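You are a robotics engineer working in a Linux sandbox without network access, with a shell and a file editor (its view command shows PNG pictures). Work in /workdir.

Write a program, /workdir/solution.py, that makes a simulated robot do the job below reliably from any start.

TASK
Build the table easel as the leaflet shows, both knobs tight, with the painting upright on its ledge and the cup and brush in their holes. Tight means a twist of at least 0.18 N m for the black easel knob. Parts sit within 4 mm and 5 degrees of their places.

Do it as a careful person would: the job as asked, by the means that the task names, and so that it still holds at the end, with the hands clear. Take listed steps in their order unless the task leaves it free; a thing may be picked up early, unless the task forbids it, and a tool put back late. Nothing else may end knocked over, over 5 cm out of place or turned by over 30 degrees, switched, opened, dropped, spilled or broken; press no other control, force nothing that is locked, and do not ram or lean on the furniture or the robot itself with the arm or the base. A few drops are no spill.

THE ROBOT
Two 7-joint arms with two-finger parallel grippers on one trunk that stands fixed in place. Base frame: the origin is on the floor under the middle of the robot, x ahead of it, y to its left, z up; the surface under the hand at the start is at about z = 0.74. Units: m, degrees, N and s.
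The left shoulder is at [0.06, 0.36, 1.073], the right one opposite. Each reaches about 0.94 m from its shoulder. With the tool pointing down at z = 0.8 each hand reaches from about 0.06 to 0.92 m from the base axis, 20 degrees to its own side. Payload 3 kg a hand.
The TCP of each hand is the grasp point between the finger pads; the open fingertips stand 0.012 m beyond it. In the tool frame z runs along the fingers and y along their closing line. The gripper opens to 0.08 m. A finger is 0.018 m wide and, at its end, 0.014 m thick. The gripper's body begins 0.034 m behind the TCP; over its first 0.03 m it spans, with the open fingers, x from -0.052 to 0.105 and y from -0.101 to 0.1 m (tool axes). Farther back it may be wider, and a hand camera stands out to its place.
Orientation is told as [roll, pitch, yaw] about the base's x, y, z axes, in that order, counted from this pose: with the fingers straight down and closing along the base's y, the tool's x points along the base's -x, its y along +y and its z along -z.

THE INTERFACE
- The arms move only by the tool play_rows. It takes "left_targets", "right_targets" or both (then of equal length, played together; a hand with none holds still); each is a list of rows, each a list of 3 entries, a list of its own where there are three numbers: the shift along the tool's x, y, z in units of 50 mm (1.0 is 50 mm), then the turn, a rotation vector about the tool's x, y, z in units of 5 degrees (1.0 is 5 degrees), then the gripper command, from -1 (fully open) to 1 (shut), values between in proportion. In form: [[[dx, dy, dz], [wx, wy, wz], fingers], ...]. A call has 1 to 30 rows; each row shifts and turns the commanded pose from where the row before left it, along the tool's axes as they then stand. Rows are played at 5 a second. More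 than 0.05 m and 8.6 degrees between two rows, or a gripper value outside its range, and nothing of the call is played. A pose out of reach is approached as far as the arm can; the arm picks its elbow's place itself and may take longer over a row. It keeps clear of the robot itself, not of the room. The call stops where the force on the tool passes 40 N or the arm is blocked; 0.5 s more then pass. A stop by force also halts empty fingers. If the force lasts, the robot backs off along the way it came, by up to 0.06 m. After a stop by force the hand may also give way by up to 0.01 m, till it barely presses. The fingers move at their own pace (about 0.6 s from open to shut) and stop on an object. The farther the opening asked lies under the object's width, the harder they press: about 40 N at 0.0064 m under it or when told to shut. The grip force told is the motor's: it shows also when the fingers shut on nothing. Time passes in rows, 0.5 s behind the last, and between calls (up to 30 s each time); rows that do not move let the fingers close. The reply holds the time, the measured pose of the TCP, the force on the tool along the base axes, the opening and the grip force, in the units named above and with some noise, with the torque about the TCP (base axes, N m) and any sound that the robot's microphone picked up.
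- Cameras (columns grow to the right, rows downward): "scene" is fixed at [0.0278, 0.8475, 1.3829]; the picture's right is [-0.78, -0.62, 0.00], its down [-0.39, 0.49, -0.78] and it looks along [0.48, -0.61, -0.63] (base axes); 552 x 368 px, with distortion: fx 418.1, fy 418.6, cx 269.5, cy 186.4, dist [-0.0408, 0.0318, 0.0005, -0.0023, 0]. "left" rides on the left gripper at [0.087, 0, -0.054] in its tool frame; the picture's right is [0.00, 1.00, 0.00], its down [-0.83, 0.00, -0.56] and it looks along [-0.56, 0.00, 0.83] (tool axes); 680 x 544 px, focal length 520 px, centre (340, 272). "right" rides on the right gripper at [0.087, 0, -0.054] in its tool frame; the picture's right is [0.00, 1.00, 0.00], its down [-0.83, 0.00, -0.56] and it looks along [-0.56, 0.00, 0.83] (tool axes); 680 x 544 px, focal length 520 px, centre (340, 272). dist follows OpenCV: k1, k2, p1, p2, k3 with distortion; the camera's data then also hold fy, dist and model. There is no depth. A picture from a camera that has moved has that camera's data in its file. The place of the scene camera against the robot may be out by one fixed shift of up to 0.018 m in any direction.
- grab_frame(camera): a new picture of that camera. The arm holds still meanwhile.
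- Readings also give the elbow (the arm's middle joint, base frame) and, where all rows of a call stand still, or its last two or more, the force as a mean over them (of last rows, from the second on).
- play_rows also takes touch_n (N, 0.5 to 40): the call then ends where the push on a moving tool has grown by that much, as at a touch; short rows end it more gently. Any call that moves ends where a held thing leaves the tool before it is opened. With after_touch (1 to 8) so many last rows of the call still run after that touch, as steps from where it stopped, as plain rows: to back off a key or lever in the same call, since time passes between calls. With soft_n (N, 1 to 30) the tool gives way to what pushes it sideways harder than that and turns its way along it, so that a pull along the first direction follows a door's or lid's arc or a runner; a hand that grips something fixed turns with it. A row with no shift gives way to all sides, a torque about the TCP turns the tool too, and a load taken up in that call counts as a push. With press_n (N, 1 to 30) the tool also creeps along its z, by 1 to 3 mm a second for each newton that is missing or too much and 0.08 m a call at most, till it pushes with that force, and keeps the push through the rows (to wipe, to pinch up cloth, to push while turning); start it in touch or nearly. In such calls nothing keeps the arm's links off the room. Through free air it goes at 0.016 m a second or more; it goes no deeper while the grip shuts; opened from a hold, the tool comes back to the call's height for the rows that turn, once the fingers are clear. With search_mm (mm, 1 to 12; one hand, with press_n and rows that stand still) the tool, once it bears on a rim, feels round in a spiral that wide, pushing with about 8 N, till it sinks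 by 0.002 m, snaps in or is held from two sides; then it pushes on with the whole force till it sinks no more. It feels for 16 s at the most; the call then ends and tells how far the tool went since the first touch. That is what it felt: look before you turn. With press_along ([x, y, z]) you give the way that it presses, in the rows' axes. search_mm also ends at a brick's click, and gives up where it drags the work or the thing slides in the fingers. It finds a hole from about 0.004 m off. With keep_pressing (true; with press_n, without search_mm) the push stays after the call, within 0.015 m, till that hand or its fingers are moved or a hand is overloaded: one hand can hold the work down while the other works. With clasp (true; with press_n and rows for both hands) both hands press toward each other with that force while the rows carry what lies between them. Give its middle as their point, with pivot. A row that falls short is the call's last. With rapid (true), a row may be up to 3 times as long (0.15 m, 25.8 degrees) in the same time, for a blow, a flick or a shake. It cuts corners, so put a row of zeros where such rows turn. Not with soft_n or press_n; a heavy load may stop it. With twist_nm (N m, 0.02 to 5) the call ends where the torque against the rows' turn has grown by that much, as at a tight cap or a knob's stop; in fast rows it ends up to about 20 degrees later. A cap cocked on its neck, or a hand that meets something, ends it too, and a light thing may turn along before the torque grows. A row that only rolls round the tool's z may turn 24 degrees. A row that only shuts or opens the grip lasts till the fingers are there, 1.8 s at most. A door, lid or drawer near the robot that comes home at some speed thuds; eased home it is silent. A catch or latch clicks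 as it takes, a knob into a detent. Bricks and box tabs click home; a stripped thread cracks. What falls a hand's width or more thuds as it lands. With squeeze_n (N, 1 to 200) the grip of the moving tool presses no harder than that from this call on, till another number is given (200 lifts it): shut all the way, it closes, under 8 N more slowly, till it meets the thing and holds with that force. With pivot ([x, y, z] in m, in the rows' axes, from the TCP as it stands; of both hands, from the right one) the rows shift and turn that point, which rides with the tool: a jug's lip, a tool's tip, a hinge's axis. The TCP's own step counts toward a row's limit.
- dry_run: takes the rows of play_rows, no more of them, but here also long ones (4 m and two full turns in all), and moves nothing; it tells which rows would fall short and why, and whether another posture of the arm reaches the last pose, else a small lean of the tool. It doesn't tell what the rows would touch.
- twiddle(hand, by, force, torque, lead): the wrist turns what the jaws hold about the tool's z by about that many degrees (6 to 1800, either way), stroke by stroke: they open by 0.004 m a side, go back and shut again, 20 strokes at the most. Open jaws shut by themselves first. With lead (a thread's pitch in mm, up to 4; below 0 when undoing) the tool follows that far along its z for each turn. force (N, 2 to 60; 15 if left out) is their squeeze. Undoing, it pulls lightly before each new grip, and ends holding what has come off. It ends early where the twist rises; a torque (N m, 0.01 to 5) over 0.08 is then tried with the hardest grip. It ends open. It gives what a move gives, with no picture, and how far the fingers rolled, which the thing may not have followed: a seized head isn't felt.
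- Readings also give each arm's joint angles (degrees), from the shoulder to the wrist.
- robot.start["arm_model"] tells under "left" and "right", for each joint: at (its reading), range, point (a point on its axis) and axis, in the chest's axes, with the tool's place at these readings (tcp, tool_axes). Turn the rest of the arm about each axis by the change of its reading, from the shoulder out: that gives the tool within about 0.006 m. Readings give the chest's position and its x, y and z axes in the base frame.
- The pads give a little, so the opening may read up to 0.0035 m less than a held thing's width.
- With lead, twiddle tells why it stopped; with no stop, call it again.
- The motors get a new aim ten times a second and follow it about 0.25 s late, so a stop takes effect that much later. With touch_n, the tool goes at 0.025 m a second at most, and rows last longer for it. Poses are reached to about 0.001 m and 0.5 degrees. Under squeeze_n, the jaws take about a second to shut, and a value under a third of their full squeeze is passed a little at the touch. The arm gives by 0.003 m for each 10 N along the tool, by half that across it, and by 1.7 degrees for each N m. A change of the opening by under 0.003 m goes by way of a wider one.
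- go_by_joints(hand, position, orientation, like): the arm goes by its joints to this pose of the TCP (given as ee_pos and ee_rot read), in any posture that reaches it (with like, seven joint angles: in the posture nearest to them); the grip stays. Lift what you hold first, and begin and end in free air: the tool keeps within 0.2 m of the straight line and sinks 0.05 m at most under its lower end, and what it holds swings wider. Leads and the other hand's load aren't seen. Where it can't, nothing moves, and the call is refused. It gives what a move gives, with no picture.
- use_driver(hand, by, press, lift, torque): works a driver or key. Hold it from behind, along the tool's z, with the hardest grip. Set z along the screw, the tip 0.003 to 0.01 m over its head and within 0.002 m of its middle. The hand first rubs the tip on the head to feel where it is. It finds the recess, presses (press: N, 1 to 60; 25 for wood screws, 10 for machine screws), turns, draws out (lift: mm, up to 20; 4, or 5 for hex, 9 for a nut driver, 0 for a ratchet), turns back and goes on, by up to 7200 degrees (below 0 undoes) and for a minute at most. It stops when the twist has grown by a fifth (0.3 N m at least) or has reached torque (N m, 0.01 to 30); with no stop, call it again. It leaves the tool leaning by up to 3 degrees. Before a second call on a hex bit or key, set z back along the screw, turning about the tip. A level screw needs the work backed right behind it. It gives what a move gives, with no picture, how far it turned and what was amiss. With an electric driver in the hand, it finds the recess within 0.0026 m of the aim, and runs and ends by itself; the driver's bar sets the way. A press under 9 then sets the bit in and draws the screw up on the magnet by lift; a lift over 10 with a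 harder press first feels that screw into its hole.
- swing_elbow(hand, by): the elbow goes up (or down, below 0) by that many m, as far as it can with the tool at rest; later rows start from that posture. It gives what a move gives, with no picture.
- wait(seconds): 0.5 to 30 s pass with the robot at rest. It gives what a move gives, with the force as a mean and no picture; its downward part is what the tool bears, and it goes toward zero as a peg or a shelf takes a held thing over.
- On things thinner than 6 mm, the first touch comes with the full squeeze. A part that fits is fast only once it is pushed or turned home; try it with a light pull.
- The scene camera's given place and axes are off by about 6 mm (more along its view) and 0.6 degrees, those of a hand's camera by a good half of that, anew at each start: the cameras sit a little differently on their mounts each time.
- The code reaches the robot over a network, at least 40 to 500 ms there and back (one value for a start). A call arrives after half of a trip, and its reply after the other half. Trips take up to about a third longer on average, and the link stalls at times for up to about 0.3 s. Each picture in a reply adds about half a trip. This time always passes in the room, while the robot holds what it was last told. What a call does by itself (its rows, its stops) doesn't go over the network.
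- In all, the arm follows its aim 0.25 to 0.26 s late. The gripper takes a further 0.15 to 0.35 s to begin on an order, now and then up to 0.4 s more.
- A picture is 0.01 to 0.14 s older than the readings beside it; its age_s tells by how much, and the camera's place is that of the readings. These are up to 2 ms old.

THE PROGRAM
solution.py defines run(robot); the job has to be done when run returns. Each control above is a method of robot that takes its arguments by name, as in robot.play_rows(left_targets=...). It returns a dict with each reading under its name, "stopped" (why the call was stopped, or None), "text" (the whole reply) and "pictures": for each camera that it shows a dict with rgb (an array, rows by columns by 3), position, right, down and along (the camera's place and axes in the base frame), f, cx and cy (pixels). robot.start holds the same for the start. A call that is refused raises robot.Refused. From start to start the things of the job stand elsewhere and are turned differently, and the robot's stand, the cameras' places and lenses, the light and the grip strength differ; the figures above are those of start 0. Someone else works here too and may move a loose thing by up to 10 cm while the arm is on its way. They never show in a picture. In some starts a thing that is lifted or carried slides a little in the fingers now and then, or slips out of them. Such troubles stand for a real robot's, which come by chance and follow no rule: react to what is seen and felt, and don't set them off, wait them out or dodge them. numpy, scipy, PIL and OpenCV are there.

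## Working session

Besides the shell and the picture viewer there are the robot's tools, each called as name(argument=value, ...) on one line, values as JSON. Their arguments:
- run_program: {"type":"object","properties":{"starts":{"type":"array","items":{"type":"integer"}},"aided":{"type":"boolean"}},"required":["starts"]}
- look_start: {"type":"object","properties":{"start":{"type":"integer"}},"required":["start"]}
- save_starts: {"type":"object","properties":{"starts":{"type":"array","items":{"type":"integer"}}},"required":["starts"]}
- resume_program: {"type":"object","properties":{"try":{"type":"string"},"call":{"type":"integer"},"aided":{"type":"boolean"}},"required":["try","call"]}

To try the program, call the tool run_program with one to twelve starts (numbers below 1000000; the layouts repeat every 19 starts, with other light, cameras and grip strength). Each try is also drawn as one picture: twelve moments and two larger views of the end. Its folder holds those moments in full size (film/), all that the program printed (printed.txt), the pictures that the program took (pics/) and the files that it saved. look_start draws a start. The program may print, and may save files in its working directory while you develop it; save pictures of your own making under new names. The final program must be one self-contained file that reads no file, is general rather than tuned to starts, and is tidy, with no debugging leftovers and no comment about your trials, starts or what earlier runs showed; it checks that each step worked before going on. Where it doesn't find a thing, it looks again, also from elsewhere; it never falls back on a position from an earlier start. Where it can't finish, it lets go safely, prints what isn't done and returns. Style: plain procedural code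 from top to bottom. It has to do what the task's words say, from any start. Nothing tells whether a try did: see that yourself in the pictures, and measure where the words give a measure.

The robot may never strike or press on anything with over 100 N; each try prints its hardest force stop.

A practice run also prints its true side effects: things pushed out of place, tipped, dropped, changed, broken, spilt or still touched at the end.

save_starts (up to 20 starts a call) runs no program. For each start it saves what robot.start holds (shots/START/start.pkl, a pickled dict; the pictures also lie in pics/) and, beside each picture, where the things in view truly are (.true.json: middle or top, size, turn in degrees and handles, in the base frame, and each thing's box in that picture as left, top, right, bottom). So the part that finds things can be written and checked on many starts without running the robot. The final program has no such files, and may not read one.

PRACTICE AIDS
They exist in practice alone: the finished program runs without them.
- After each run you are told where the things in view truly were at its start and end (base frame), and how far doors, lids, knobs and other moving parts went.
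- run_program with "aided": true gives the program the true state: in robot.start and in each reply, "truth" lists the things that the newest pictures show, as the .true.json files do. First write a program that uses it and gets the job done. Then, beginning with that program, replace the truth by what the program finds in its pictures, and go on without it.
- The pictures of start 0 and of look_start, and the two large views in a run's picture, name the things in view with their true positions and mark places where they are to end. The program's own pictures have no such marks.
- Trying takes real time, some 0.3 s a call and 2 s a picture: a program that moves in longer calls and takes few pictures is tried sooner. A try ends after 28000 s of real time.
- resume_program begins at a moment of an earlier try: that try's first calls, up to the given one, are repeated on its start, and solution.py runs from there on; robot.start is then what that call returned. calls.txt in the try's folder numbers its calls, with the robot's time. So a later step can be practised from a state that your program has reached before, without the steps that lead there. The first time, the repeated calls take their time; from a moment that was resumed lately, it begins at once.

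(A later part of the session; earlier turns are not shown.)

resume_program(try="024_start8", call=253, aided=true)

```text
start 8: the program crashed; ended at 651 s after 19 calls; force stops 0; side effects: easel peg0 is still touched; picture: runs/028_start8/film.png
truly, at the start (base frame, m): easel base middle [0.489, 0.207, 0.753], turned 5.0 degrees; easel upright middle [0.526, 0.648, 0.762], turned 5.0 degrees; easel brace middle [0.555, -0.13, 0.77], turned -90.0 degrees; red ledge peg middle [0.474, 0.026, 0.753], turned 0.0 degrees; easel upright middle [0.524, 0.596, 0.762], turned 5.0 degrees; easel brace middle [0.555, -0.175, 0.77], turned -90.0 degrees; red ledge peg middle [0.474, -0.056, 0.753], turned -180.0 degrees; easel ledge middle [0.447, 0.512, 0.769], turned 168.0 degrees; easel slat middle [0.53, -0.015, 0.765], turned -90.0 degrees; easel slat middle [0.575, -0.015, 0.765], turned -90.0 degrees; easel slat middle [0.62, -0.015, 0.765], turned -90.0 degrees; easel top rail middle [0.512, 0.428, 0.758], turned -3.0 degrees; flower painting middle [0.67, -0.015, 0.821], turned -90.0 degrees; teal dipper middle [0.537, -0.261, 0.757], turned 37.0 degrees; purple brush middle [0.66, -0.16, 0.823], turned -90.0 degrees; black easel knob middle [0.418, -0.216, 0.75], turned -127.0 degrees
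truly, at the end (base frame, m): easel base middle [0.489, 0.207, 0.753], turned 5.0 degrees; easel upright middle [0.572, 0.237, 0.854], turned -175.0 degrees; easel brace middle [0.4, 0.257, 0.776], turned 5.0 degrees; red ledge peg middle [0.472, 0.025, 0.794], turned 1.0 degrees; easel upright middle [0.402, 0.221, 0.854], turned 5.0 degrees; easel brace middle [0.569, 0.272, 0.776], turned 5.0 degrees; red ledge peg middle [0.474, -0.056, 0.753], turned -180.0 degrees; easel ledge middle [0.447, 0.512, 0.769], turned 168.0 degrees; easel slat middle [0.53, -0.015, 0.765], turned -90.0 degrees; easel slat middle [0.575, -0.015, 0.765], turned -90.0 degrees; easel slat middle [0.62, -0.015, 0.765], turned -90.0 degrees; easel top rail middle [0.512, 0.428, 0.758], turned -3.0 degrees; flower painting middle [0.67, -0.015, 0.821], turned -90.0 degrees; teal dipper middle [0.537, -0.261, 0.757], turned 37.0 degrees; purple brush middle [0.66, -0.16, 0.823], turned -90.0 degrees; black easel knob middle [0.418, -0.216, 0.75], turned -126.0 degrees
    view 53 54 doubt 0.65
    view 54 53 doubt 0.40
    look_at peg 1 0.79 [-0.96 -0.51  1.11 -0.    0.47 -0.54]
  plan 3.4 peg 1 right [ 10.    0.  -16.6   0.  -70.    0. ]  drop 0
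    pick peg 1 width 12.4 [-0.53 -0.04 -0.03 -0.04  0.02 -0.15] dz -0.9 3.25
Traceback (most recent call last):
  File "solution.py", line 1612, in run
    steps(list(PLACES)[RESUME[1]:RESUME[2]])
    ~~~~~^^^^^^^^^^^^^^^^^^^^^^^^^^^^^^^^^^^
  File "solution.py", line 1593, in steps
    hand,station=fetch(goal); fit_part(hand,goal,station); checkpoint('done '+goal); break
                              ~~~~~~~~^^^^^^^^^^^^^^^^^^^
  File "solution.py", line 1414, in fit_part
    bring(hand, goal, station)
    ~~~~~^^^^^^^^^^^^^^^^^^^^^
  File "solution.py", line 1373, in bring
    travel(hand, shifted(gate, state["poses"]["base"][:3, :3] @ PLACES[goal]["hover"]))
    ~~~~~~^^^^^^^^^^^^^^^^^^^^^^^^^^^^^^^^^^^^^^^^^^^^^^^^^^^^^^^^^^^^^^^^^^^^^^^^^^^^^
  File "solution.py", line 789, in travel
    if not go(hand, end, 17):
           ~~^^^^^^^^^^^^^^^
  File "solution.py", line 779, in go
    for way in itertools.islice(routes(hand, end), tries):
               ~~~~~~~~~~~~~~~~^^^^^^^^^^^^^^^^^^^^^^^^^^
  File "solution.py", line 766, in routes
    narrow += [best] * (best[0] > 0)
              ~~~~~~~^~~~~~~~~~~~~~~
TypeError: can't multiply sequence by non-int of type 'numpy.bool'
```

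```bash
cd /workdir; wc -l src/*.py dev/*.py; ls runs | tail -20
```

```text
   164 src/10_geometry.py
    78 src/15_hand.py
    71 src/20_kit.py
   183 src/30_fit.py
    65 src/32_colour.py
   104 src/35_room.py
   196 src/40_motion.py
   125 src/50_find.py
   180 src/60_plan.py
   126 src/70_see.py
   134 src/80_work.py
    68 src/90_run.py
  1585 dev/all_dump.py
    10 dev/build.py
    91 dev/dbg.py
    25 dev/dims.py
    10 dev/ed.py
     4 dev/env.py
    38 dev/lib0.py
    19 dev/mont.py
    15 dev/t_cal.py
    49 dev/t_cal2.py
    28 dev/t_col.py
    16 dev/t_d2.py
    20 dev/t_d3.py
    29 dev/t_dim.py
    19 dev/t_find.py
    11 dev/t_ik.py
    14 dev/t_lay.py
    11 dev/t_map.py
    25 dev/t_plan.py
    11 dev/t_q.py
     9 dev/t_s.py
     4 dev/t_v.py
    17 dev/t_way.py
     6 dev/t_x.py
    13 dev/tab.py
    13 dev/tile.py
     6 dev/tj.py
     8 dev/tv.py
    12 dev/tz.py
    18 dev/x_a.py
     7 dev/x_b.py
     3 dev/x_r.py
     1 dev/x_res.py
     8 dev/x_survey.py
  3649 total
011_start2
012_start2
013_start2
014_start2
015_start2
016_start2
017_start5
017_start8
018_start8
019_start5
019_start8
020_start8
021_start8
022_start8
023_start8
024_start8
025_start8
026_start8
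027_start8
028_start8
```

```bash
cd /workdir; cat src/10_geometry.py src/15_hand.py src/20_kit.py
```

```text
"""Builds the table easel: finds the parts with the hand cameras, then follows the leaflet step by step."""
import itertools

import cv2
import numpy as np
from scipy.spatial import ConvexHull
from scipy.spatial.transform import Rotation

MM = 0.001
X, Y, Z = np.eye(3)
HANDS = ("left", "right")


# ---------------------------------------------------------------- frames

def turn(axis, degrees):
    return Rotation.from_rotvec(np.asarray(axis, float) * np.radians(degrees)).as_matrix()


def frame(position=(0, 0, 0), rotation=None):
    pose = np.eye(4)
    pose[:3, 3] = position
    if rotation is not None:
        pose[:3, :3] = rotation
    return pose


def frame_mm(x, y, z, rotation=None):
    return frame(np.array([x, y, z]) * MM, rotation)


def inverse(pose):
    return frame(-pose[:3, :3].T @ pose[:3, 3], pose[:3, :3].T)


def apply(pose, points):
    return np.asarray(points) @ pose[:3, :3].T + pose[:3, 3]


def shifted(pose, by):
    return frame(pose[:3, 3] + by, pose[:3, :3])


def unit(vectors):
    return vectors / np.maximum(np.linalg.norm(vectors, axis=-1, keepdims=True), 1e-12)


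def turn_between(first, second):
    """Rotation vector (base axes, radians) that takes the first pose's axes to the second's."""
    return Rotation.from_matrix(second[:3, :3] @ first[:3, :3].T).as_rotvec()


def gap(first, second):
    """Distance (m) and angle (degrees) between two poses."""
    return np.linalg.norm(first[:3, 3] - second[:3, 3]), np.degrees(np.linalg.norm(turn_between(first, second)))


def small_move(step):
    return frame(step[:3], Rotation.from_rotvec(step[3:]).as_matrix())


def align(source, target):
    """The shortest rotation that takes one direction to another."""
    axis = np.cross(source, target)
    return turn(unit(axis), np.degrees(np.arctan2(np.linalg.norm(axis), source @ target)))


def yaw_of(direction):
    return np.degrees(np.arctan2(direction[1], direction[0]))


def wrap(degrees):
    return (degrees + 180) % 360 - 180


# ---------------------------------------------------------------- shapes (given in mm, kept in m)

def solid(corners, edges=None):
    corners = np.asarray(corners, float) * MM
    planes = np.unique(ConvexHull(corners).equations.round(7) + 0.0, axis=0)
    middle = (corners.min(0) + corners.max(0)) / 2
    return {"planes": planes, "corners": corners, "middle": middle,
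            "radius": np.linalg.norm(corners - middle, axis=1).max(),
            "edges": [(corners[a], corners[b]) for a, b in edges or []]}


def prism(outline, axis, low, high, sharp=True):
    """A convex outline in the two other axes, drawn out along one axis."""
    n = len(outline)
    corners = [np.insert(np.array(point, float), axis, level) for level in (low, high) for point in outline]
    edges = [(i + k, (i + 1) % n + k) for i in range(n) for k in (0, n)] + [(i, i + n) for i in range(n)]
    return solid(corners, edges if sharp else None)


def box(x0, x1, y0, y1, z0, z1, sharp=True):
    return prism([(x0, y0), (x1, y0), (x1, y1), (x0, y1)], 2, z0, z1, sharp)


def circle(radius, count):
    angles = np.arange(count) * 2 * np.pi / count
    return radius * np.column_stack([np.cos(angles), np.sin(angles)])


def cylinder(radius, z0, z1, x=0.0):
    return prism(circle(radius, 12) + (x, 0), 2, z0, z1, sharp=False)


def rectangle(x, y, z, width, depth):
    corners = [np.array([x + a * width / 2, y + b * depth / 2, z]) * MM for a, b in ((-1, -1), (1, -1), (1, 1), (-1, 1))]
    return [(corners[i], corners[(i + 1) % 4]) for i in range(4)]


def depth_in(piece, points):
    """Signed distance of points from a convex piece; negative inside."""
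    return (points @ piece["planes"][:, :3].T + piece["planes"][:, 3]).max(-1)


def along_line(start, end, spacing):
    count = max(1, int(round(np.linalg.norm(end - start) / spacing)))
    return start + ((np.arange(count) + 0.5) / count)[:, None] * (end - start)


def skin_of(piece, spacing):
    """Points that cover the surface of a convex piece."""
    corners = piece["corners"]
    points = []
    for a, b, c in corners[ConvexHull(corners).simplices]:
        count = int(max(np.linalg.norm(b - a), np.linalg.norm(c - a), np.linalg.norm(c - b)) / spacing * 2) + 1
        i, j = np.nonzero(np.add.outer(np.arange(count + 1), np.arange(count + 1)) <= count)
        points.append(a + np.outer(i / count, b - a) + np.outer(j / count, c - a))
    points = np.vstack([corners] + points)
    first = np.unique(np.round(points / spacing).astype(int), axis=0, return_index=True)[1]
    return points[np.union1d(first, np.arange(len(corners)))]


def shape(solids, lines=(), rings=(), rods=(), spacing=2.0):
    """A part's model: convex pieces, and points on the edges that a camera can see.

    rings are (centre, axis, radius); rods are (z0, z1, radius0, radius1, x) along the part's z.
    """
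    spacing *= MM
    points, tangents = [np.zeros((0, 3))], [np.zeros((0, 3))]
    for start, end in [edge for piece in solids for edge in piece["edges"]]:
        run, tangent = along_line(start, end, spacing), unit(end - start)
        around = circle(0.2 * MM, 16) @ turn(Z, 7)[:2, :2] @ align(Z, tangent)[:, :2].T if tangent[2] > -0.99 else \
            circle(0.2 * MM, 16) @ turn(Z, 7)[:2, :2] @ np.eye(3)[:2]
        filled = np.min([depth_in(piece, run[:, None] + around) for piece in solids], axis=0) < 0
        run = run[~np.isin(filled.sum(1), (8, 16))]
        points.append(run)
        tangents.append(np.tile(tangent, (len(run), 1)))
    for start, end in lines:
        points.append(along_line(start, end, min(spacing, 2 * MM)))
        tangents.append(np.tile(unit(end - start), (len(points[-1]), 1)))
    for centre, axis, radius in rings:
        spokes = circle(1, max(12, int(2 * np.pi * radius / 1.5))) @ align(Z, axis)[:, :2].T
        points.append((np.array(centre) + radius * spokes) * MM)
        tangents.append(np.cross(axis, spokes))
    flanks = [along_line(np.array([x, 0, z0, r0]) * MM, np.array([x, 0, z1, r1]) * MM, 1.5 * MM) for z0, z1, r0, r1, x in rods]
    corners = np.vstack([piece["corners"] for piece in solids])
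    return {"solids": solids, "points": np.vstack(points), "tangents": np.vstack(tangents),
            "flanks": np.vstack([np.zeros((0, 4))] + flanks), "corners": corners,
            "middle": (corners.min(0) + corners.max(0)) / 2,
            "skin": np.vstack([skin_of(piece, 6 * MM) for piece in solids])}



# ---------------------------------------------------------------- the robot's own shape (tool frame) and reach

DOWN = np.diag([-1.0, 1.0, -1.0])
FINGER = [box(-9, 9, 0, 14, -14, 12), prism([(1, -14), (14, -14), (26, -30), (26, -36), (1, -36)], 0, -10.5, 10.5)]
PALM = [prism([(-20, -34), (20, -34), (31, -75), (31, -105), (-31, -105), (-31, -75)], 1, -102, 102),
        box(-52, -20, -16, 16, -90, -45),
        prism([(28, -98), (80, -60), (99, -50), (112, -72), (95, -90), (28, -114)], 1, -17, 17),
        cylinder(46, -215, -105)]
FINGER_SKIN = np.vstack([skin_of(piece, 5 * MM) for piece in FINGER])
PALM_SKIN = np.vstack([skin_of(piece, 9 * MM) for piece in PALM])
LINK = [cylinder(65, -40, 400)]
LINK_RADIUS = 0.062
ARM_SPACING = np.r_[0.205, 0.195, [0.18] * 19]
EASY_POSTURE = np.array([0, -10, 0, 110, 0, 70, -45.0])
COMFORT = [(-110, -75, -70, 34, -100, 0, -360), (110, 100, 70, 170, 100, 180, 360)]

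state = {}


def finger_poses(width):
    return [frame(rotation=turn(Z, angle)) @ frame((0, width / 2, 0)) for angle in (0, 180)]


def arm_chain(hand, angles):
    """For rows of joint angles: a point on each joint's axis, the axes, and the tool's poses."""
    model = state["arm"][hand]
    rotation, shift = np.tile(np.eye(3), (len(angles), 1, 1)), np.zeros((len(angles), 3))
    points, axes = [], []
    for joint in range(7):
        points.append(rotation @ model["point"][joint] + shift)
        axes.append(rotation @ model["axis"][joint])
        step = Rotation.from_rotvec(axes[-1] * np.radians(angles[:, joint] - model["at"][joint])[:, None]).as_matrix()
        rotation, shift = step @ rotation, np.einsum("nij,nj->ni", step, shift - points[-1]) + points[-1]
    poses = np.tile(np.eye(4), (len(angles), 1, 1))
    poses[:, :3, :3], poses[:, :3, 3] = rotation, shift
    return np.stack(points, 1), np.stack(axes, 1), poses @ model["tool"]


def wrist_roll(hand, poses):
    """The tool's spin about the vertical, counted within the wrist's range, and the last joint's angle for it."""
    quaternion = Rotation.from_matrix(poses[..., :3, :3] @ DOWN).as_quat()
    spin = np.degrees(2 * np.arctan2(quaternion[..., 2], quaternion[..., 3]))
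    bearing = yaw_of((poses[..., :3, 3] - state["arm"][hand]["point"][0]).T)
    side = 1 if hand == "left" else -1
    roll = wrap(side * (spin - bearing) - EASY_POSTURE[6]) + EASY_POSTURE[6]
    return bearing + side * roll, roll


def postures(hand, poses):
    """For tool poses: the joints' points, how many degrees the joints have to spare (below zero: out of reach), and their angles."""
    low, high = state["arm"][hand]["range"].T
    angles = np.tile(EASY_POSTURE, (len(poses), 1))
    angles[:, 6] = wrist_roll(hand, poses)[1]
    for round_number in range(24):
        points, axes, tools = arm_chain(hand, angles)
        twist = Rotation.from_matrix(poses[:, :3, :3] @ tools[:, :3, :3].transpose(0, 2, 1)).as_rotvec()
        miss = np.hstack([poses[:, :3, 3] - tools[:, :3, 3], 0.3 * twist])
        rates = np.concatenate([np.cross(axes, tools[:, None, :3, 3] - points), 0.3 * axes], axis=2)
        pull = np.radians(EASY_POSTURE - angles) * (1, 1, 1, 1, 1, 1, 0) * (0.3 if round_number < 16 else 0)
        wanted = miss - np.einsum("njk,nj->nk", rates, pull)
        normal = rates.transpose(0, 2, 1) @ rates + 4e-4 * np.eye(6)
        change = pull + (rates @ np.linalg.solve(normal, wanted[..., None]))[..., 0]
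        angles = angles + np.degrees(change / np.maximum(1, np.abs(change).max(1, keepdims=True) / 0.35))
    spare = np.minimum(angles - np.maximum(low, COMFORT[0]), np.minimum(high, COMFORT[1]) - angles).min(1)
    return points, np.where(np.linalg.norm(miss, axis=1) < MM, spare, -90), angles


def spine_points(points, poses):
    """Points along the arm from its shoulder to the TCP, from the joints' points and the tool's poses."""
    knots = [points[:, 0], points[:, 3], points[:, 4], poses[:, :3, 3] - 0.21 * poses[:, :3, 2], poses[:, :3, 3]]
    runs = [a + share * (b - a) for a, b, count in zip(knots, knots[1:], (5, 9, 2, 4)) for share in np.arange(count) / count]
    return np.stack(runs + knots[-1:], 1)


def parked(hand):
    return frame((0.34, 0.68 if hand == "left" else -0.68, 1.2), DOWN)

# ---------------------------------------------------------------- the kit
# Axes of every part as it sits in the easel: x to the right, y to the back, z up.

def tray(width, depth, holders):
    """An open tray; holders are (x, y, width, depth, height)."""
    x, y = width / 2, depth / 2
    rims = [box(-x, x, -y, 4 - y, 0, 10), box(-x, x, y - 4, y, 0, 10), box(-x, 4 - x, -y, y, 0, 10), box(x - 4, x, -y, y, 0, 10)]
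    blocks = [box(u - w / 2, u + w / 2, v - d / 2, v + d / 2, 6, 6 + h) for u, v, w, d, h in holders]
    return shape([box(-x, x, -y, y, 0, 6)] + rims + blocks, spacing=5)


SHAPES = {
    "small_tray": tray(290, 330, [(x, y, 16, 16, 12) for x in (-85, -5) for y in (-5, 40, 85)] + [(x, 135, 14, 14, 20) for x in (-77, -13)]
                       + [(x, 20, 19, 38, 11) for x in (70, 115)] + [(100, 125, 17, 17, 20)] + [(x, -61, 14, 19, 3) for x in (-96, 6)]),
    "long_tray": tray(290, 280, [(0, y, 240, 8, 6) for y in (-55, 55)]),
    "leaflet": shape([box(-218, 218, 0, 30, -1, 0, sharp=False), prism([(0, 0), (200, 0), (165, 300)], 0, -218, 218)], spacing=8),
    "base": shape([box(-118, 118, -88, 88, 0, 26)],
                  lines=[edge for x in (-85, 85) for edge in rectangle(x, 22, 26, 20.8, 24.8) + rectangle(x, 57, 26, 11, 31)],
                  rings=[((-95, -62, 26), Z, 4.35), ((80, -58, 26), Z, 20.8)], spacing=4),
    "upright": shape([box(-10, 4.5, -12, 12, 0, 198), box(4.5, 10, -12, 12, 0, 73), box(4.5, 10, -12, -3.65, 73, 198),
                      box(4.5, 10, 3.65, 12, 73, 198), cylinder(2.5, 198, 217, -2.75)],
                     rings=[((x, 0, 56), X, 3.4) for x in (-10, 10)], rods=[(199, 215, 2.5, 2.5, -2.75)], spacing=2.5),
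    "brace": shape([prism([(0, 0), (45, 0), (45, 8), (11, 33), (0, 33)], 0, -5, 5), box(-5, 5, 7.5, 37.5, -14, 0)], spacing=1.5),
    "peg": shape([cylinder(7, -22, 0), cylinder(3, 0, 20)], rings=[((0, 0, -22), Z, 6.5), ((0, 0, 0), Z, 6.8), ((0, 0, 20), Z, 2.2)],
                 rods=[(-20, -1, 7, 7, 0), (1, 18.5, 3, 3, 0)]),
    "ledge": shape([box(-112, 112, -46, -13, 0, 13), box(-74, 74, -13, 13, 0, 13), box(-112, -96, -13, 13, 0, 13),
                    box(96, 112, -13, 13, 0, 13), box(-112, 112, 13, 21, 0, 34), box(-112, 112, -46, -40, 13, 21)], spacing=3),
    "slat": shape([box(-80, 80, -3, 3, 0, 39)], spacing=2.5),
    "rail": shape([box(-104, 104, -14, 14, 0, 12)], rings=[((x, 0, z), Z, 4) for x in (-87.75, 87.75) for z in (0, 12)], spacing=2.5),
    "knob": shape([cylinder(13.5, 0, 14)], rings=[((0, 0, z), Z, r) for z in (0, 14) for r in (13.3, 3)], rods=[(1, 10, 13.5, 13.5, 0)]),
    "painting": shape([box(-52.5, 52.5, -2, 2, 0, 150)], spacing=2.5),
    "cup": shape([cylinder(20, 0, 34)], rings=[((0, 0, 0), Z, 20), ((0, 0, 34), Z, 20), ((0, 0, 34), Z, 17)], rods=[(1, 33, 20, 20, 0)]),
    "brush": shape([cylinder(4, 0, 154)], rods=[(0, 130, 4, 4, 0)]),
}


HOLES = [(-85, 22, 17), (85, 22, 17), (-85, 57, 17), (85, 57, 17), (-95, -62, 6), (80, -58, 23)]
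MORTISE = 20
FOOT = 26 - MORTISE
PEG_LEVEL = FOOT + 56
SHELF = PEG_LEVEL + 7 + 13
TOP = FOOT + 198


def place(pose, entry, on=(), way=-Z, drop=0, hover=None):
    """A part's place on the base: its pose, how far before that it enters, the uprights that guide it,
    which way it goes in, and how far it may slide by itself."""
    return {"pose": pose, "entry": entry * MM, "on": ["upright " + side for side in on], "way": way, "drop": drop * MM,
            "hover": (-12 * way if hover is None else np.array(hover)) * MM}


# The leaflet's steps, in their order.
PLACES = {
    "upright left": place(frame_mm(-85, 22, FOOT), MORTISE),
    "upright right": place(frame_mm(85, 22, FOOT, turn(Z, 180)), MORTISE),
    "brace left": place(frame_mm(-85, 34.5, 26), 14, hover=(0, 5, 10)),
    "brace right": place(frame_mm(85, 34.5, 26), 14, hover=(0, 5, 10)),
    "peg left": place(frame_mm(-95, 22, PEG_LEVEL, turn(Y, 90)), 20, ["left"], X),
    "peg right": place(frame_mm(95, 22, PEG_LEVEL, turn(Y, -90)), 20, ["right"], -X),
    "ledge placed": place(frame_mm(0, 22, SHELF - 13), TOP - SHELF + 13, HANDS, drop=42, hover=(0, 0, 31)),
    "slat low": place(frame_mm(0, 22, SHELF), TOP - SHELF, HANDS, drop=42),
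    "slat middle": place(frame_mm(0, 22, SHELF + 39), TOP - SHELF - 39, HANDS, drop=54),
    "slat high": place(frame_mm(0, 22, SHELF + 78), TOP - SHELF - 78, HANDS, drop=12),
    "rail placed": place(frame_mm(0, 22, TOP), 19, HANDS),
    "knob left": place(frame_mm(-87.75, 22, TOP + 12), 7, ["left"]),
    "knob right": place(frame_mm(87.75, 22, TOP + 12), 7, ["right"]),
    "painting placed": place(frame_mm(0, -14, SHELF), 9),
    "brush placed": place(frame_mm(-95, -62, 6), 20),
    "cup placed": place(frame_mm(80, -58, 16), 10),
}
```

```bash
cd /workdir; cat src/30_fit.py src/32_colour.py src/35_room.py
```

```text
# ---------------------------------------------------------------- fitting a model to pictures

def given_pose(picture):
    axes = np.column_stack([picture["right"], picture["down"], picture["along"]])
    return frame(picture["position"], Rotation.from_matrix(axes).as_matrix())


def blank_view(hand, pose, width, mate):
    """The view of a hand's camera at a tool pose; mate is the other arm's bodies."""
    picture = state["lens"][hand]
    return {"hand": hand, "given": pose @ state["bracket"][hand], "tool": pose, "f": picture["f"],
            "centre": np.array([picture["cx"], picture["cy"]]) - 0.5, "size": np.shape(picture["rgb"])[1::-1], "opening": width,
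            "screens": [(pose @ finger, FINGER, 1.5 * MM) for finger in finger_poses(width)] + [(*body, 3 * MM) for body in mate]}


def tool_pose(reply, hand):
    angles = Rotation.from_euler("xyz", reply[hand + "_ee_rot"], degrees=True).as_matrix()
    return frame(reply[hand + "_ee_pos"], angles @ DOWN)


def camera_of(view):
    return view["given"] @ state["mount"][view["hand"]]


def project(view, points):
    local = apply(inverse(camera_of(view)), points)
    return local[..., :2] / np.maximum(local[..., 2:], 1e-4) * view["f"] + view["centre"], local


def in_picture(view, pixels, local, border=3):
    return (local[..., 2] > 0.02) & (pixels > border).all(-1) & (pixels + border < view["size"]).all(-1)


def hidden(eye, points, bodies):
    """Which points are hidden from the eye by (pose, pieces, growth) bodies."""
    blocked = np.zeros(len(points), bool)
    for pose, pieces, growth in bodies:
        back = inverse(pose)
        start = apply(back, eye)
        rays = apply(back, points) - start
        length = np.linalg.norm(rays, axis=1)
        for piece in pieces:
            offset = piece["middle"] - start
            near = offset @ offset - (rays @ offset / length) ** 2 < (piece["radius"] + abs(growth)) ** 2
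            near = np.nonzero(near & ~blocked)[0]
            if len(near):
                normals = piece["planes"][:, :3]
                rate = rays[near] @ normals.T
                cross = (growth - normals @ start - piece["planes"][:, 3]) / np.where(rate == 0, 1e-12, rate)
                enter = np.maximum(np.where(rate < 0, cross, 0).max(1), 0)
                blocked[near] = enter < np.minimum(np.where(rate >= 0, cross, 1).min(1), 1)
    return blocked


def visible_edges(view, parts, others):
    """Edge points and tangents (base frame) of (kind, pose) parts that this view shows."""
    eye = camera_of(view)[:3, 3]
    points, tangents, spacing = [], [], []
    for kind, pose in parts:
        model = SHAPES[kind]
        points.append(apply(pose, model["points"]))
        tangents.append(model["tangents"] @ pose[:3, :3].T)
        if len(model["flanks"]):
            local = apply(inverse(pose), eye)
            facing = unit(local * (1, 1, 0))
            axis, radius = model["flanks"][:, :3], model["flanks"][:, 3:]
            sine = np.minimum(radius / max(np.hypot(*local[:2]), 1e-6), 1)
            for side in (-1, 1):
                spoke = sine * facing + side * np.sqrt(1 - sine ** 2) * np.cross(Z, facing)
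                points.append(apply(pose, axis + radius * spoke)[sine[:, 0] < 0.9])
                tangents.append(np.tile(pose[:3, 2], (len(points[-1]), 1)))
    points, tangents = np.vstack(points), np.vstack(tangents)
    keep = in_picture(view, *project(view, points)) & (np.abs((unit(points - eye) * tangents).sum(1)) < 0.985)
    points, tangents = points[keep], tangents[keep]
    bodies = [(pose, SHAPES[kind]["solids"], -0.15 * MM) for kind, pose in list(parts) + list(others)]
    keep = ~hidden(eye, points, bodies + view["screens"])
    return points[keep], tangents[keep]


def edge_courses(view, points, tangents):
    """For edge points: pixel, direction in the picture, pixels moved across the edge per metre, and weight."""
    pixels, local = project(view, points)
    ahead = project(view, points + tangents * 0.5 * MM)[0] - pixels
    across = unit(ahead)[:, ::-1] * (1, -1)
    gain = np.column_stack([across, -(across * local[:, :2]).sum(1) / local[:, 2]]) * (view["f"] / local[:, 2:])
    return pixels, unit(ahead), gain @ camera_of(view)[:3, :3].T, np.minimum(1, np.linalg.norm(ahead, axis=1))


def edge_profiles(view, pixels, along, reach):
    """Contrast across each edge point at half-pixel steps."""
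    across = along[:, ::-1] * (1, -1)
    steps = np.arange(-2 * reach - 1, 2 * reach + 2) / 2
    tones = 0
    for offset in (-1.5, 0, 1.5):
        grid = (pixels[:, None] + steps[:, None] * across[:, None] + offset * along[:, None]).astype(np.float32)
        tones = tones + cv2.remap(view["tone"], grid, None, cv2.INTER_LINEAR, borderMode=cv2.BORDER_REPLICATE) / 3
    slope = tones[:, 2:] - tones[:, :-2]
    grey = slope.mean(-1, keepdims=True)
    return np.sqrt(grey[..., 0] ** 2 + 3 * ((slope - grey) ** 2).sum(-1))


def edge_peaks(contrast):
    """Sub-pixel places and strengths of the contrast peaks of each profile."""
    left, middle, right = contrast[:, :-2], contrast[:, 1:-1], contrast[:, 2:]
    is_peak = (middle >= left) & (middle > right) & (middle > 0.07)
    fine = 0.5 * (left - right) / np.minimum(left - 2 * middle + right, -1e-6)
    places = (np.arange(middle.shape[1]) - (middle.shape[1] - 1) / 2 + np.clip(fine, -1, 1)) / 2
    return places, np.where(is_peak, middle ** 2 / (middle ** 2 + 0.25 ** 2), 0)


def twist_rates(points, gain, pivot):
    local, gain = apply(inverse(pivot), points), gain @ pivot[:3, :3]
    return np.hstack([gain, np.cross(local, gain)])


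def best_start(contrast, rates, weight, spread):
    """Searches the whole prior for the move that puts the edge points on the most contrast."""
    rng = np.random.default_rng(0)
    pick = rng.permutation(len(rates))[:350]
    score = (contrast[pick] / (contrast[pick] + 0.4) * weight[pick, None]).astype(np.float32)
    rates, middle = rates[pick], (contrast.shape[1] - 1) / 2
    steps = np.vstack([np.zeros(6), rng.normal(size=(2500, 6)) * spread])
    for blur in (4.0, 2.5, 1.5, 1.0, 0.7):
        soft = cv2.GaussianBlur(score, (0, 0), sigmaX=blur, sigmaY=0.01)
        soft[:, [0, -1]] = 0
        index = np.clip(steps @ rates.T * 2 + middle + 0.5, 0, 2 * middle).astype(int)
        value = soft[np.arange(len(pick)), index].sum(1) / weight[pick].sum() - 0.004 * ((steps / spread) ** 2).sum(1)
        best = steps[np.argsort(-value)[:40]]
        scatter = np.linalg.inv(rates.T @ rates / len(pick) / (0.35 * blur) ** 2 + np.diag(4 / spread ** 2))
        steps = np.vstack([best, np.repeat(best, 25, 0) + rng.normal(size=(1000, 6)) @ np.linalg.cholesky(scatter).T])
    return best[0]


def spread_of(shift_mm, turn_degrees):
    return np.r_[np.ones(3) * shift_mm * MM, np.radians(np.ones(3) * turn_degrees)]


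def fit(parts, views, pivot, spread, others=(), calibrate=False, search=True):
    """Moves rigidly joined (kind, pose) parts until their edges lie on those in the views.

    spread is how far they may be off, along and about the pivot's axes. With calibrate the cameras' mounts are
    fitted too. Returns the move (base frame), the share of edge points that match, and the remaining uncertainty.
    """
    step = np.zeros(6)
    hands = [hand for hand in HANDS if calibrate and any(view["hand"] == hand for view in views)]
    prior = np.concatenate([spread] + [spread_of(4, 0.5)] * len(hands))
    stages = ([None] if search else []) + ([8.0, 5.0, 3.0] if calibrate else []) + [2.0, 1.2, 0.8]
    for scale in stages:
        move = pivot @ small_move(step) @ inverse(pivot)
        placed = [(kind, move @ pose) for kind, pose in parts]
        reach = 36 if scale is None else int(2.5 * scale + 3)
        contrast, rates, weight = [], [], []
        for view in views:
            points, tangents = visible_edges(view, placed, others)
            if len(points):
                pixels, along, gain, share = edge_courses(view, points, tangents)
                mounts = [-twist_rates(points, gain, camera_of(view)) * (hand == view["hand"]) for hand in hands]
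                contrast.append(edge_profiles(view, pixels, along, reach))
                rates.append(np.hstack([twist_rates(points, gain, shifted(pivot, pivot[:3, :3] @ step[:3]))] + mounts))
                weight.append(share)
        if sum(map(len, weight)) < 12:
            return np.eye(4), 0.0, spread
        contrast, rates, weight = np.vstack(contrast), np.vstack(rates), np.concatenate(weight)
        if scale is None:
            step = best_start(contrast, rates[:, :6], weight, spread)
            continue
        places, strength = edge_peaks(contrast)
        so_far = np.concatenate([step] + [np.r_[state["mount"][hand][:3, 3], turn_between(np.eye(4), state["mount"][hand])] for hand in hands])
        change = np.zeros(len(prior))
        for _ in range(8):
            miss = places - (rates @ change)[:, None]
            match = strength * np.exp(-0.5 * (miss / scale) ** 2)
            chosen = np.arange(len(miss)), match.argmax(1)
            trust = match[chosen] * weight / max(1.0, 0.5 * scale) ** 2 * min(1.0, 300 / weight.sum()) ** 0.5
            normal = rates.T @ (rates * trust[:, None]) + np.diag(prior ** -2)
            change = np.linalg.solve(normal, rates.T @ (trust * places[chosen]) - so_far / prior ** 2)
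        step = np.r_[step[:3] + change[:3], (Rotation.from_rotvec(change[3:6]) * Rotation.from_rotvec(step[3:])).as_rotvec()]
        for i, hand in enumerate(hands):
            state["mount"][hand] = state["mount"][hand] @ small_move(change[6 * i + 6:6 * i + 12])
    quality = (weight * (match[chosen] > 0.2)).sum() / weight.sum()
    return pivot @ small_move(step) @ inverse(pivot), quality, np.sqrt(np.diag(np.linalg.inv(normal)))[:6]



# ---------------------------------------------------------------- colours and maps

# Red over green, blue over green and lightness (logarithms), each counted from the table's colour, and their spreads.
COLOURS = {
    "table": ((0, 0, -0.1), (0.035, 0.035, 0.45)),
    "grey": ((0.11, 0.12, -0.28), (0.045, 0.04, 0.22)),
    "black": ((0.13, 0.10, -0.95), (0.07, 0.06, 0.3)),
    "pale": ((0.33, -0.26, 0.0), (0.09, 0.09, 0.35)),
    "dark": ((0.42, -0.08, -0.62), (0.09, 0.08, 0.3)),
    "red": ((1.05, 0.0, -0.45), (0.25, 0.12, 0.35)),
    "teal": ((-0.6, 0.1, -0.65), (0.3, 0.1, 0.5)),
    "purple": ((0.6, 0.8, -0.6), (0.25, 0.27, 0.35)),
    "white": ((0.12, 0.07, 0.35), (0.05, 0.06, 0.18)),
    "paint": ((0.2, -0.85, -0.15), (0.4, 0.28, 0.35)),
}
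CELL = 2 * MM
MAP_CORNER = np.array([0.16, -0.70])
MAP_SIZE = (820, 430)


def colour_shares(view):
    """For each colour, how surely each pixel has it."""
    if "shares" not in view:
        logs = np.log(cv2.GaussianBlur(view["rgb"], (0, 0), 0.8) + 5)
        tints = np.dstack([logs[..., 0] - logs[..., 1], logs[..., 2] - logs[..., 1], logs.mean(-1)])
        sample = tints[::6, ::6].reshape(-1, 3)
        sample = sample[(sample[:, 2] > 3.9) & (sample[:, 1] - sample[:, 0] > -0.3)]
        greenness = -sample[:, :2].sum(1)
        table = np.median(sample[greenness > np.percentile(greenness, 90)], axis=0)
        for _ in range(4):
            table = np.median(sample[np.linalg.norm(sample[:, :2] - table[:2], axis=1) < 0.06], axis=0)
        tints -= table
        odds = {name: np.exp(-0.5 * (((tints - np.float32(mean)) / np.float32(spread)) ** 2).sum(-1)) for name, (mean, spread) in COLOURS.items()}
        total = sum(odds.values()) + 2e-4
        shares = view["shares"] = {name: value / total for name, value in odds.items()}
        dimmer = cv2.morphologyEx(cv2.GaussianBlur(tints[..., 2], (0, 0), 1.5), cv2.MORPH_BLACKHAT, np.ones((61, 61), np.uint8))
        shares["dim"] = (shares["grey"] + shares["black"]) * np.clip(dimmer / 0.45, 0, 1)
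    return view["shares"]


def open_pixels(view):
    """Which pixels are not covered by the hand's own fingers."""
    free = np.ones(view["rgb"].shape[:2], np.float32)
    for pose, pieces, _ in view["screens"][:2]:
        outline = cv2.convexHull(project(view, apply(pose, np.vstack([piece["corners"] for piece in pieces])))[0].astype(np.int32))
        cv2.fillConvexPoly(free, outline, 0)
        cv2.polylines(free, [outline], True, 0, 60)
    return free


def colour_map(views, colours, height):
    """A plan of one level: the share of the views that see one of the colours there (rows: x, columns: y)."""
    total, count = 0, 0
    for view in views:
        pixels, local = project(view, np.array([(*MAP_CORNER + CELL * np.array(step), height) for step in ((0, 1), (1, 0), (0, 0))]))
        lens = np.array([[view["f"], 0, view["centre"][0]], [0, view["f"], view["centre"][1]], [0, 0, 1]])
        warp = lens @ (local - np.array([[1], [1], [0]]) * local[2]).T
        free = view["free"] = view["free"] if "free" in view else open_pixels(view)
        layers = np.dstack([sum(colour_shares(view)[name] for name in colours) * free, free])
        plan = cv2.warpPerspective(layers, warp, MAP_SIZE, flags=cv2.INTER_LINEAR | cv2.WARP_INVERSE_MAP)
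        ahead = warp[2, 0] * np.arange(MAP_SIZE[0]) + warp[2, 1] * np.arange(MAP_SIZE[1])[:, None] + warp[2, 2] > 0
        total, count = total + plan[..., 0] * ahead, count + plan[..., 1] * ahead
    return (total / np.maximum(count, 0.5)).astype(np.float32)


# ---------------------------------------------------------------- keeping clear

def kind_of(name):
    return name.split()[0]


def parts_now(without=()):
    """(kind, pose) of every known thing, also of those in a hand."""
    held = {name: tool(hand) @ grip for hand, (name, grip) in state["held"].items()}
    return [(kind_of(name), pose) for name, pose in {**state["poses"], **held}.items() if name not in without]


def bodies_of(parts):
    return [(pose, SHAPES[kind]["solids"]) for kind, pose in parts]


def hand_bodies(pose, width):
    return [(pose, PALM)] + [(pose @ finger, FINGER) for finger in finger_poses(width)]


def arm_bodies(hand):
    points = arm_chain(hand, joints(hand)[None])[0][0]
    links = [(frame(points[a], align(Z, unit(points[b] - points[a]))), LINK) for a, b in ((1, 3), (3, 4))]
    return links + hand_bodies(tool(hand), opening(hand))


def spine_now(hand):
    return spine_points(arm_chain(hand, joints(hand)[None])[0], tool(hand)[None])[0]


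def spine_parked(hand):
    return spine_points(postures(hand, parked(hand)[None])[0], parked(hand)[None])[0]


def other(hand):
    return HANDS[1 - HANDS.index(hand)]


def distances(bodies, points, limit, table=True):
    """How far each point is from the table and the (pose, pieces) bodies, up to limit."""
    flat = points.reshape(-1, 3)
    columns = np.ascontiguousarray(flat.T)
    nearest = np.minimum(columns[2] - state["table"] * table, limit)
    for pose, pieces in bodies:
        corners = apply(pose, np.vstack([piece["corners"] for piece in pieces]))
        low, high = corners.min(0) - limit, corners.max(0) + limit
        near = np.nonzero(columns[2] < high[2])[0]
        for axis in (1, 0, 2):
            values = columns[axis, near]
            near = near[(values > low[axis]) & (values < high[axis])]
        if len(near):
            local = apply(inverse(pose), flat[near]).T
            for piece in pieces:
                sides = piece["planes"][:, :3] @ local + piece["planes"][:, 3:]
                away = sides.max(0)
                if len(sides) == 6:
                    away = np.minimum(away, 0) + np.sqrt((np.maximum(sides, 0) ** 2).sum(0))
                nearest[near] = np.minimum(nearest[near], away)
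    return nearest.reshape(points.shape[:-1])


def carried(poses, points):
    return points @ poses[:, :3, :3].transpose(0, 2, 1) + poses[:, None, :3, 3]


def finger_points(width):
    return np.vstack([apply(finger, FINGER_SKIN) for finger in finger_poses(width)])


def finger_room(poses, width, bodies, limit=0.012):
    return distances(bodies, carried(poses, finger_points(width)), limit).min(1)


def palm_room(poses, bodies, limit=0.012):
    return distances(bodies, carried(poses, PALM_SKIN), limit + 4 * MM).min(1) - 4 * MM


def arm_room(hand, poses, bodies, mate, limit=0.012, reserve=28):
    """Spare room of the arm's links at each tool pose, from bodies and from the other arm's spine.

    It shrinks where a joint has less than its reserve (degrees) left.
    """
    points, spare, _ = postures(hand, poses)
    spine = spine_points(points, poses)
    room = distances(bodies, spine[:, 5:17], limit + LINK_RADIUS).min(1) - LINK_RADIUS
    apart = (np.linalg.norm(spine[:, 5:, None] - mate, axis=-1) - ARM_SPACING).min((1, 2))
    return np.min([room, 0.014 * (spare / reserve - 1 / 7), apart / 3], axis=0)


def room_along(hand, poses, limit=0.012):
    """Spare room of the whole arm and its load at each pose of a path."""
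    poses = np.array(poses)
    load = state["held"].get(hand)
    bodies = bodies_of(parts_now(load[:1] if load else ()))
    mate = arm_bodies(other(hand))
    room = np.min([finger_room(poses, opening(hand), bodies, limit), palm_room(poses, bodies, limit),
                   distances(mate, carried(poses, PALM_SKIN[::3]), limit + 0.02, False).min(1) - 0.02,
                   arm_room(hand, poses, bodies, spine_now(other(hand)), limit, 3)], axis=0)
    if load:
        skin = apply(load[1], SHAPES[kind_of(load[0])]["skin"])
        room = np.minimum(room, distances(bodies + mate, carried(poses, skin), limit).min(1))
    return room
```

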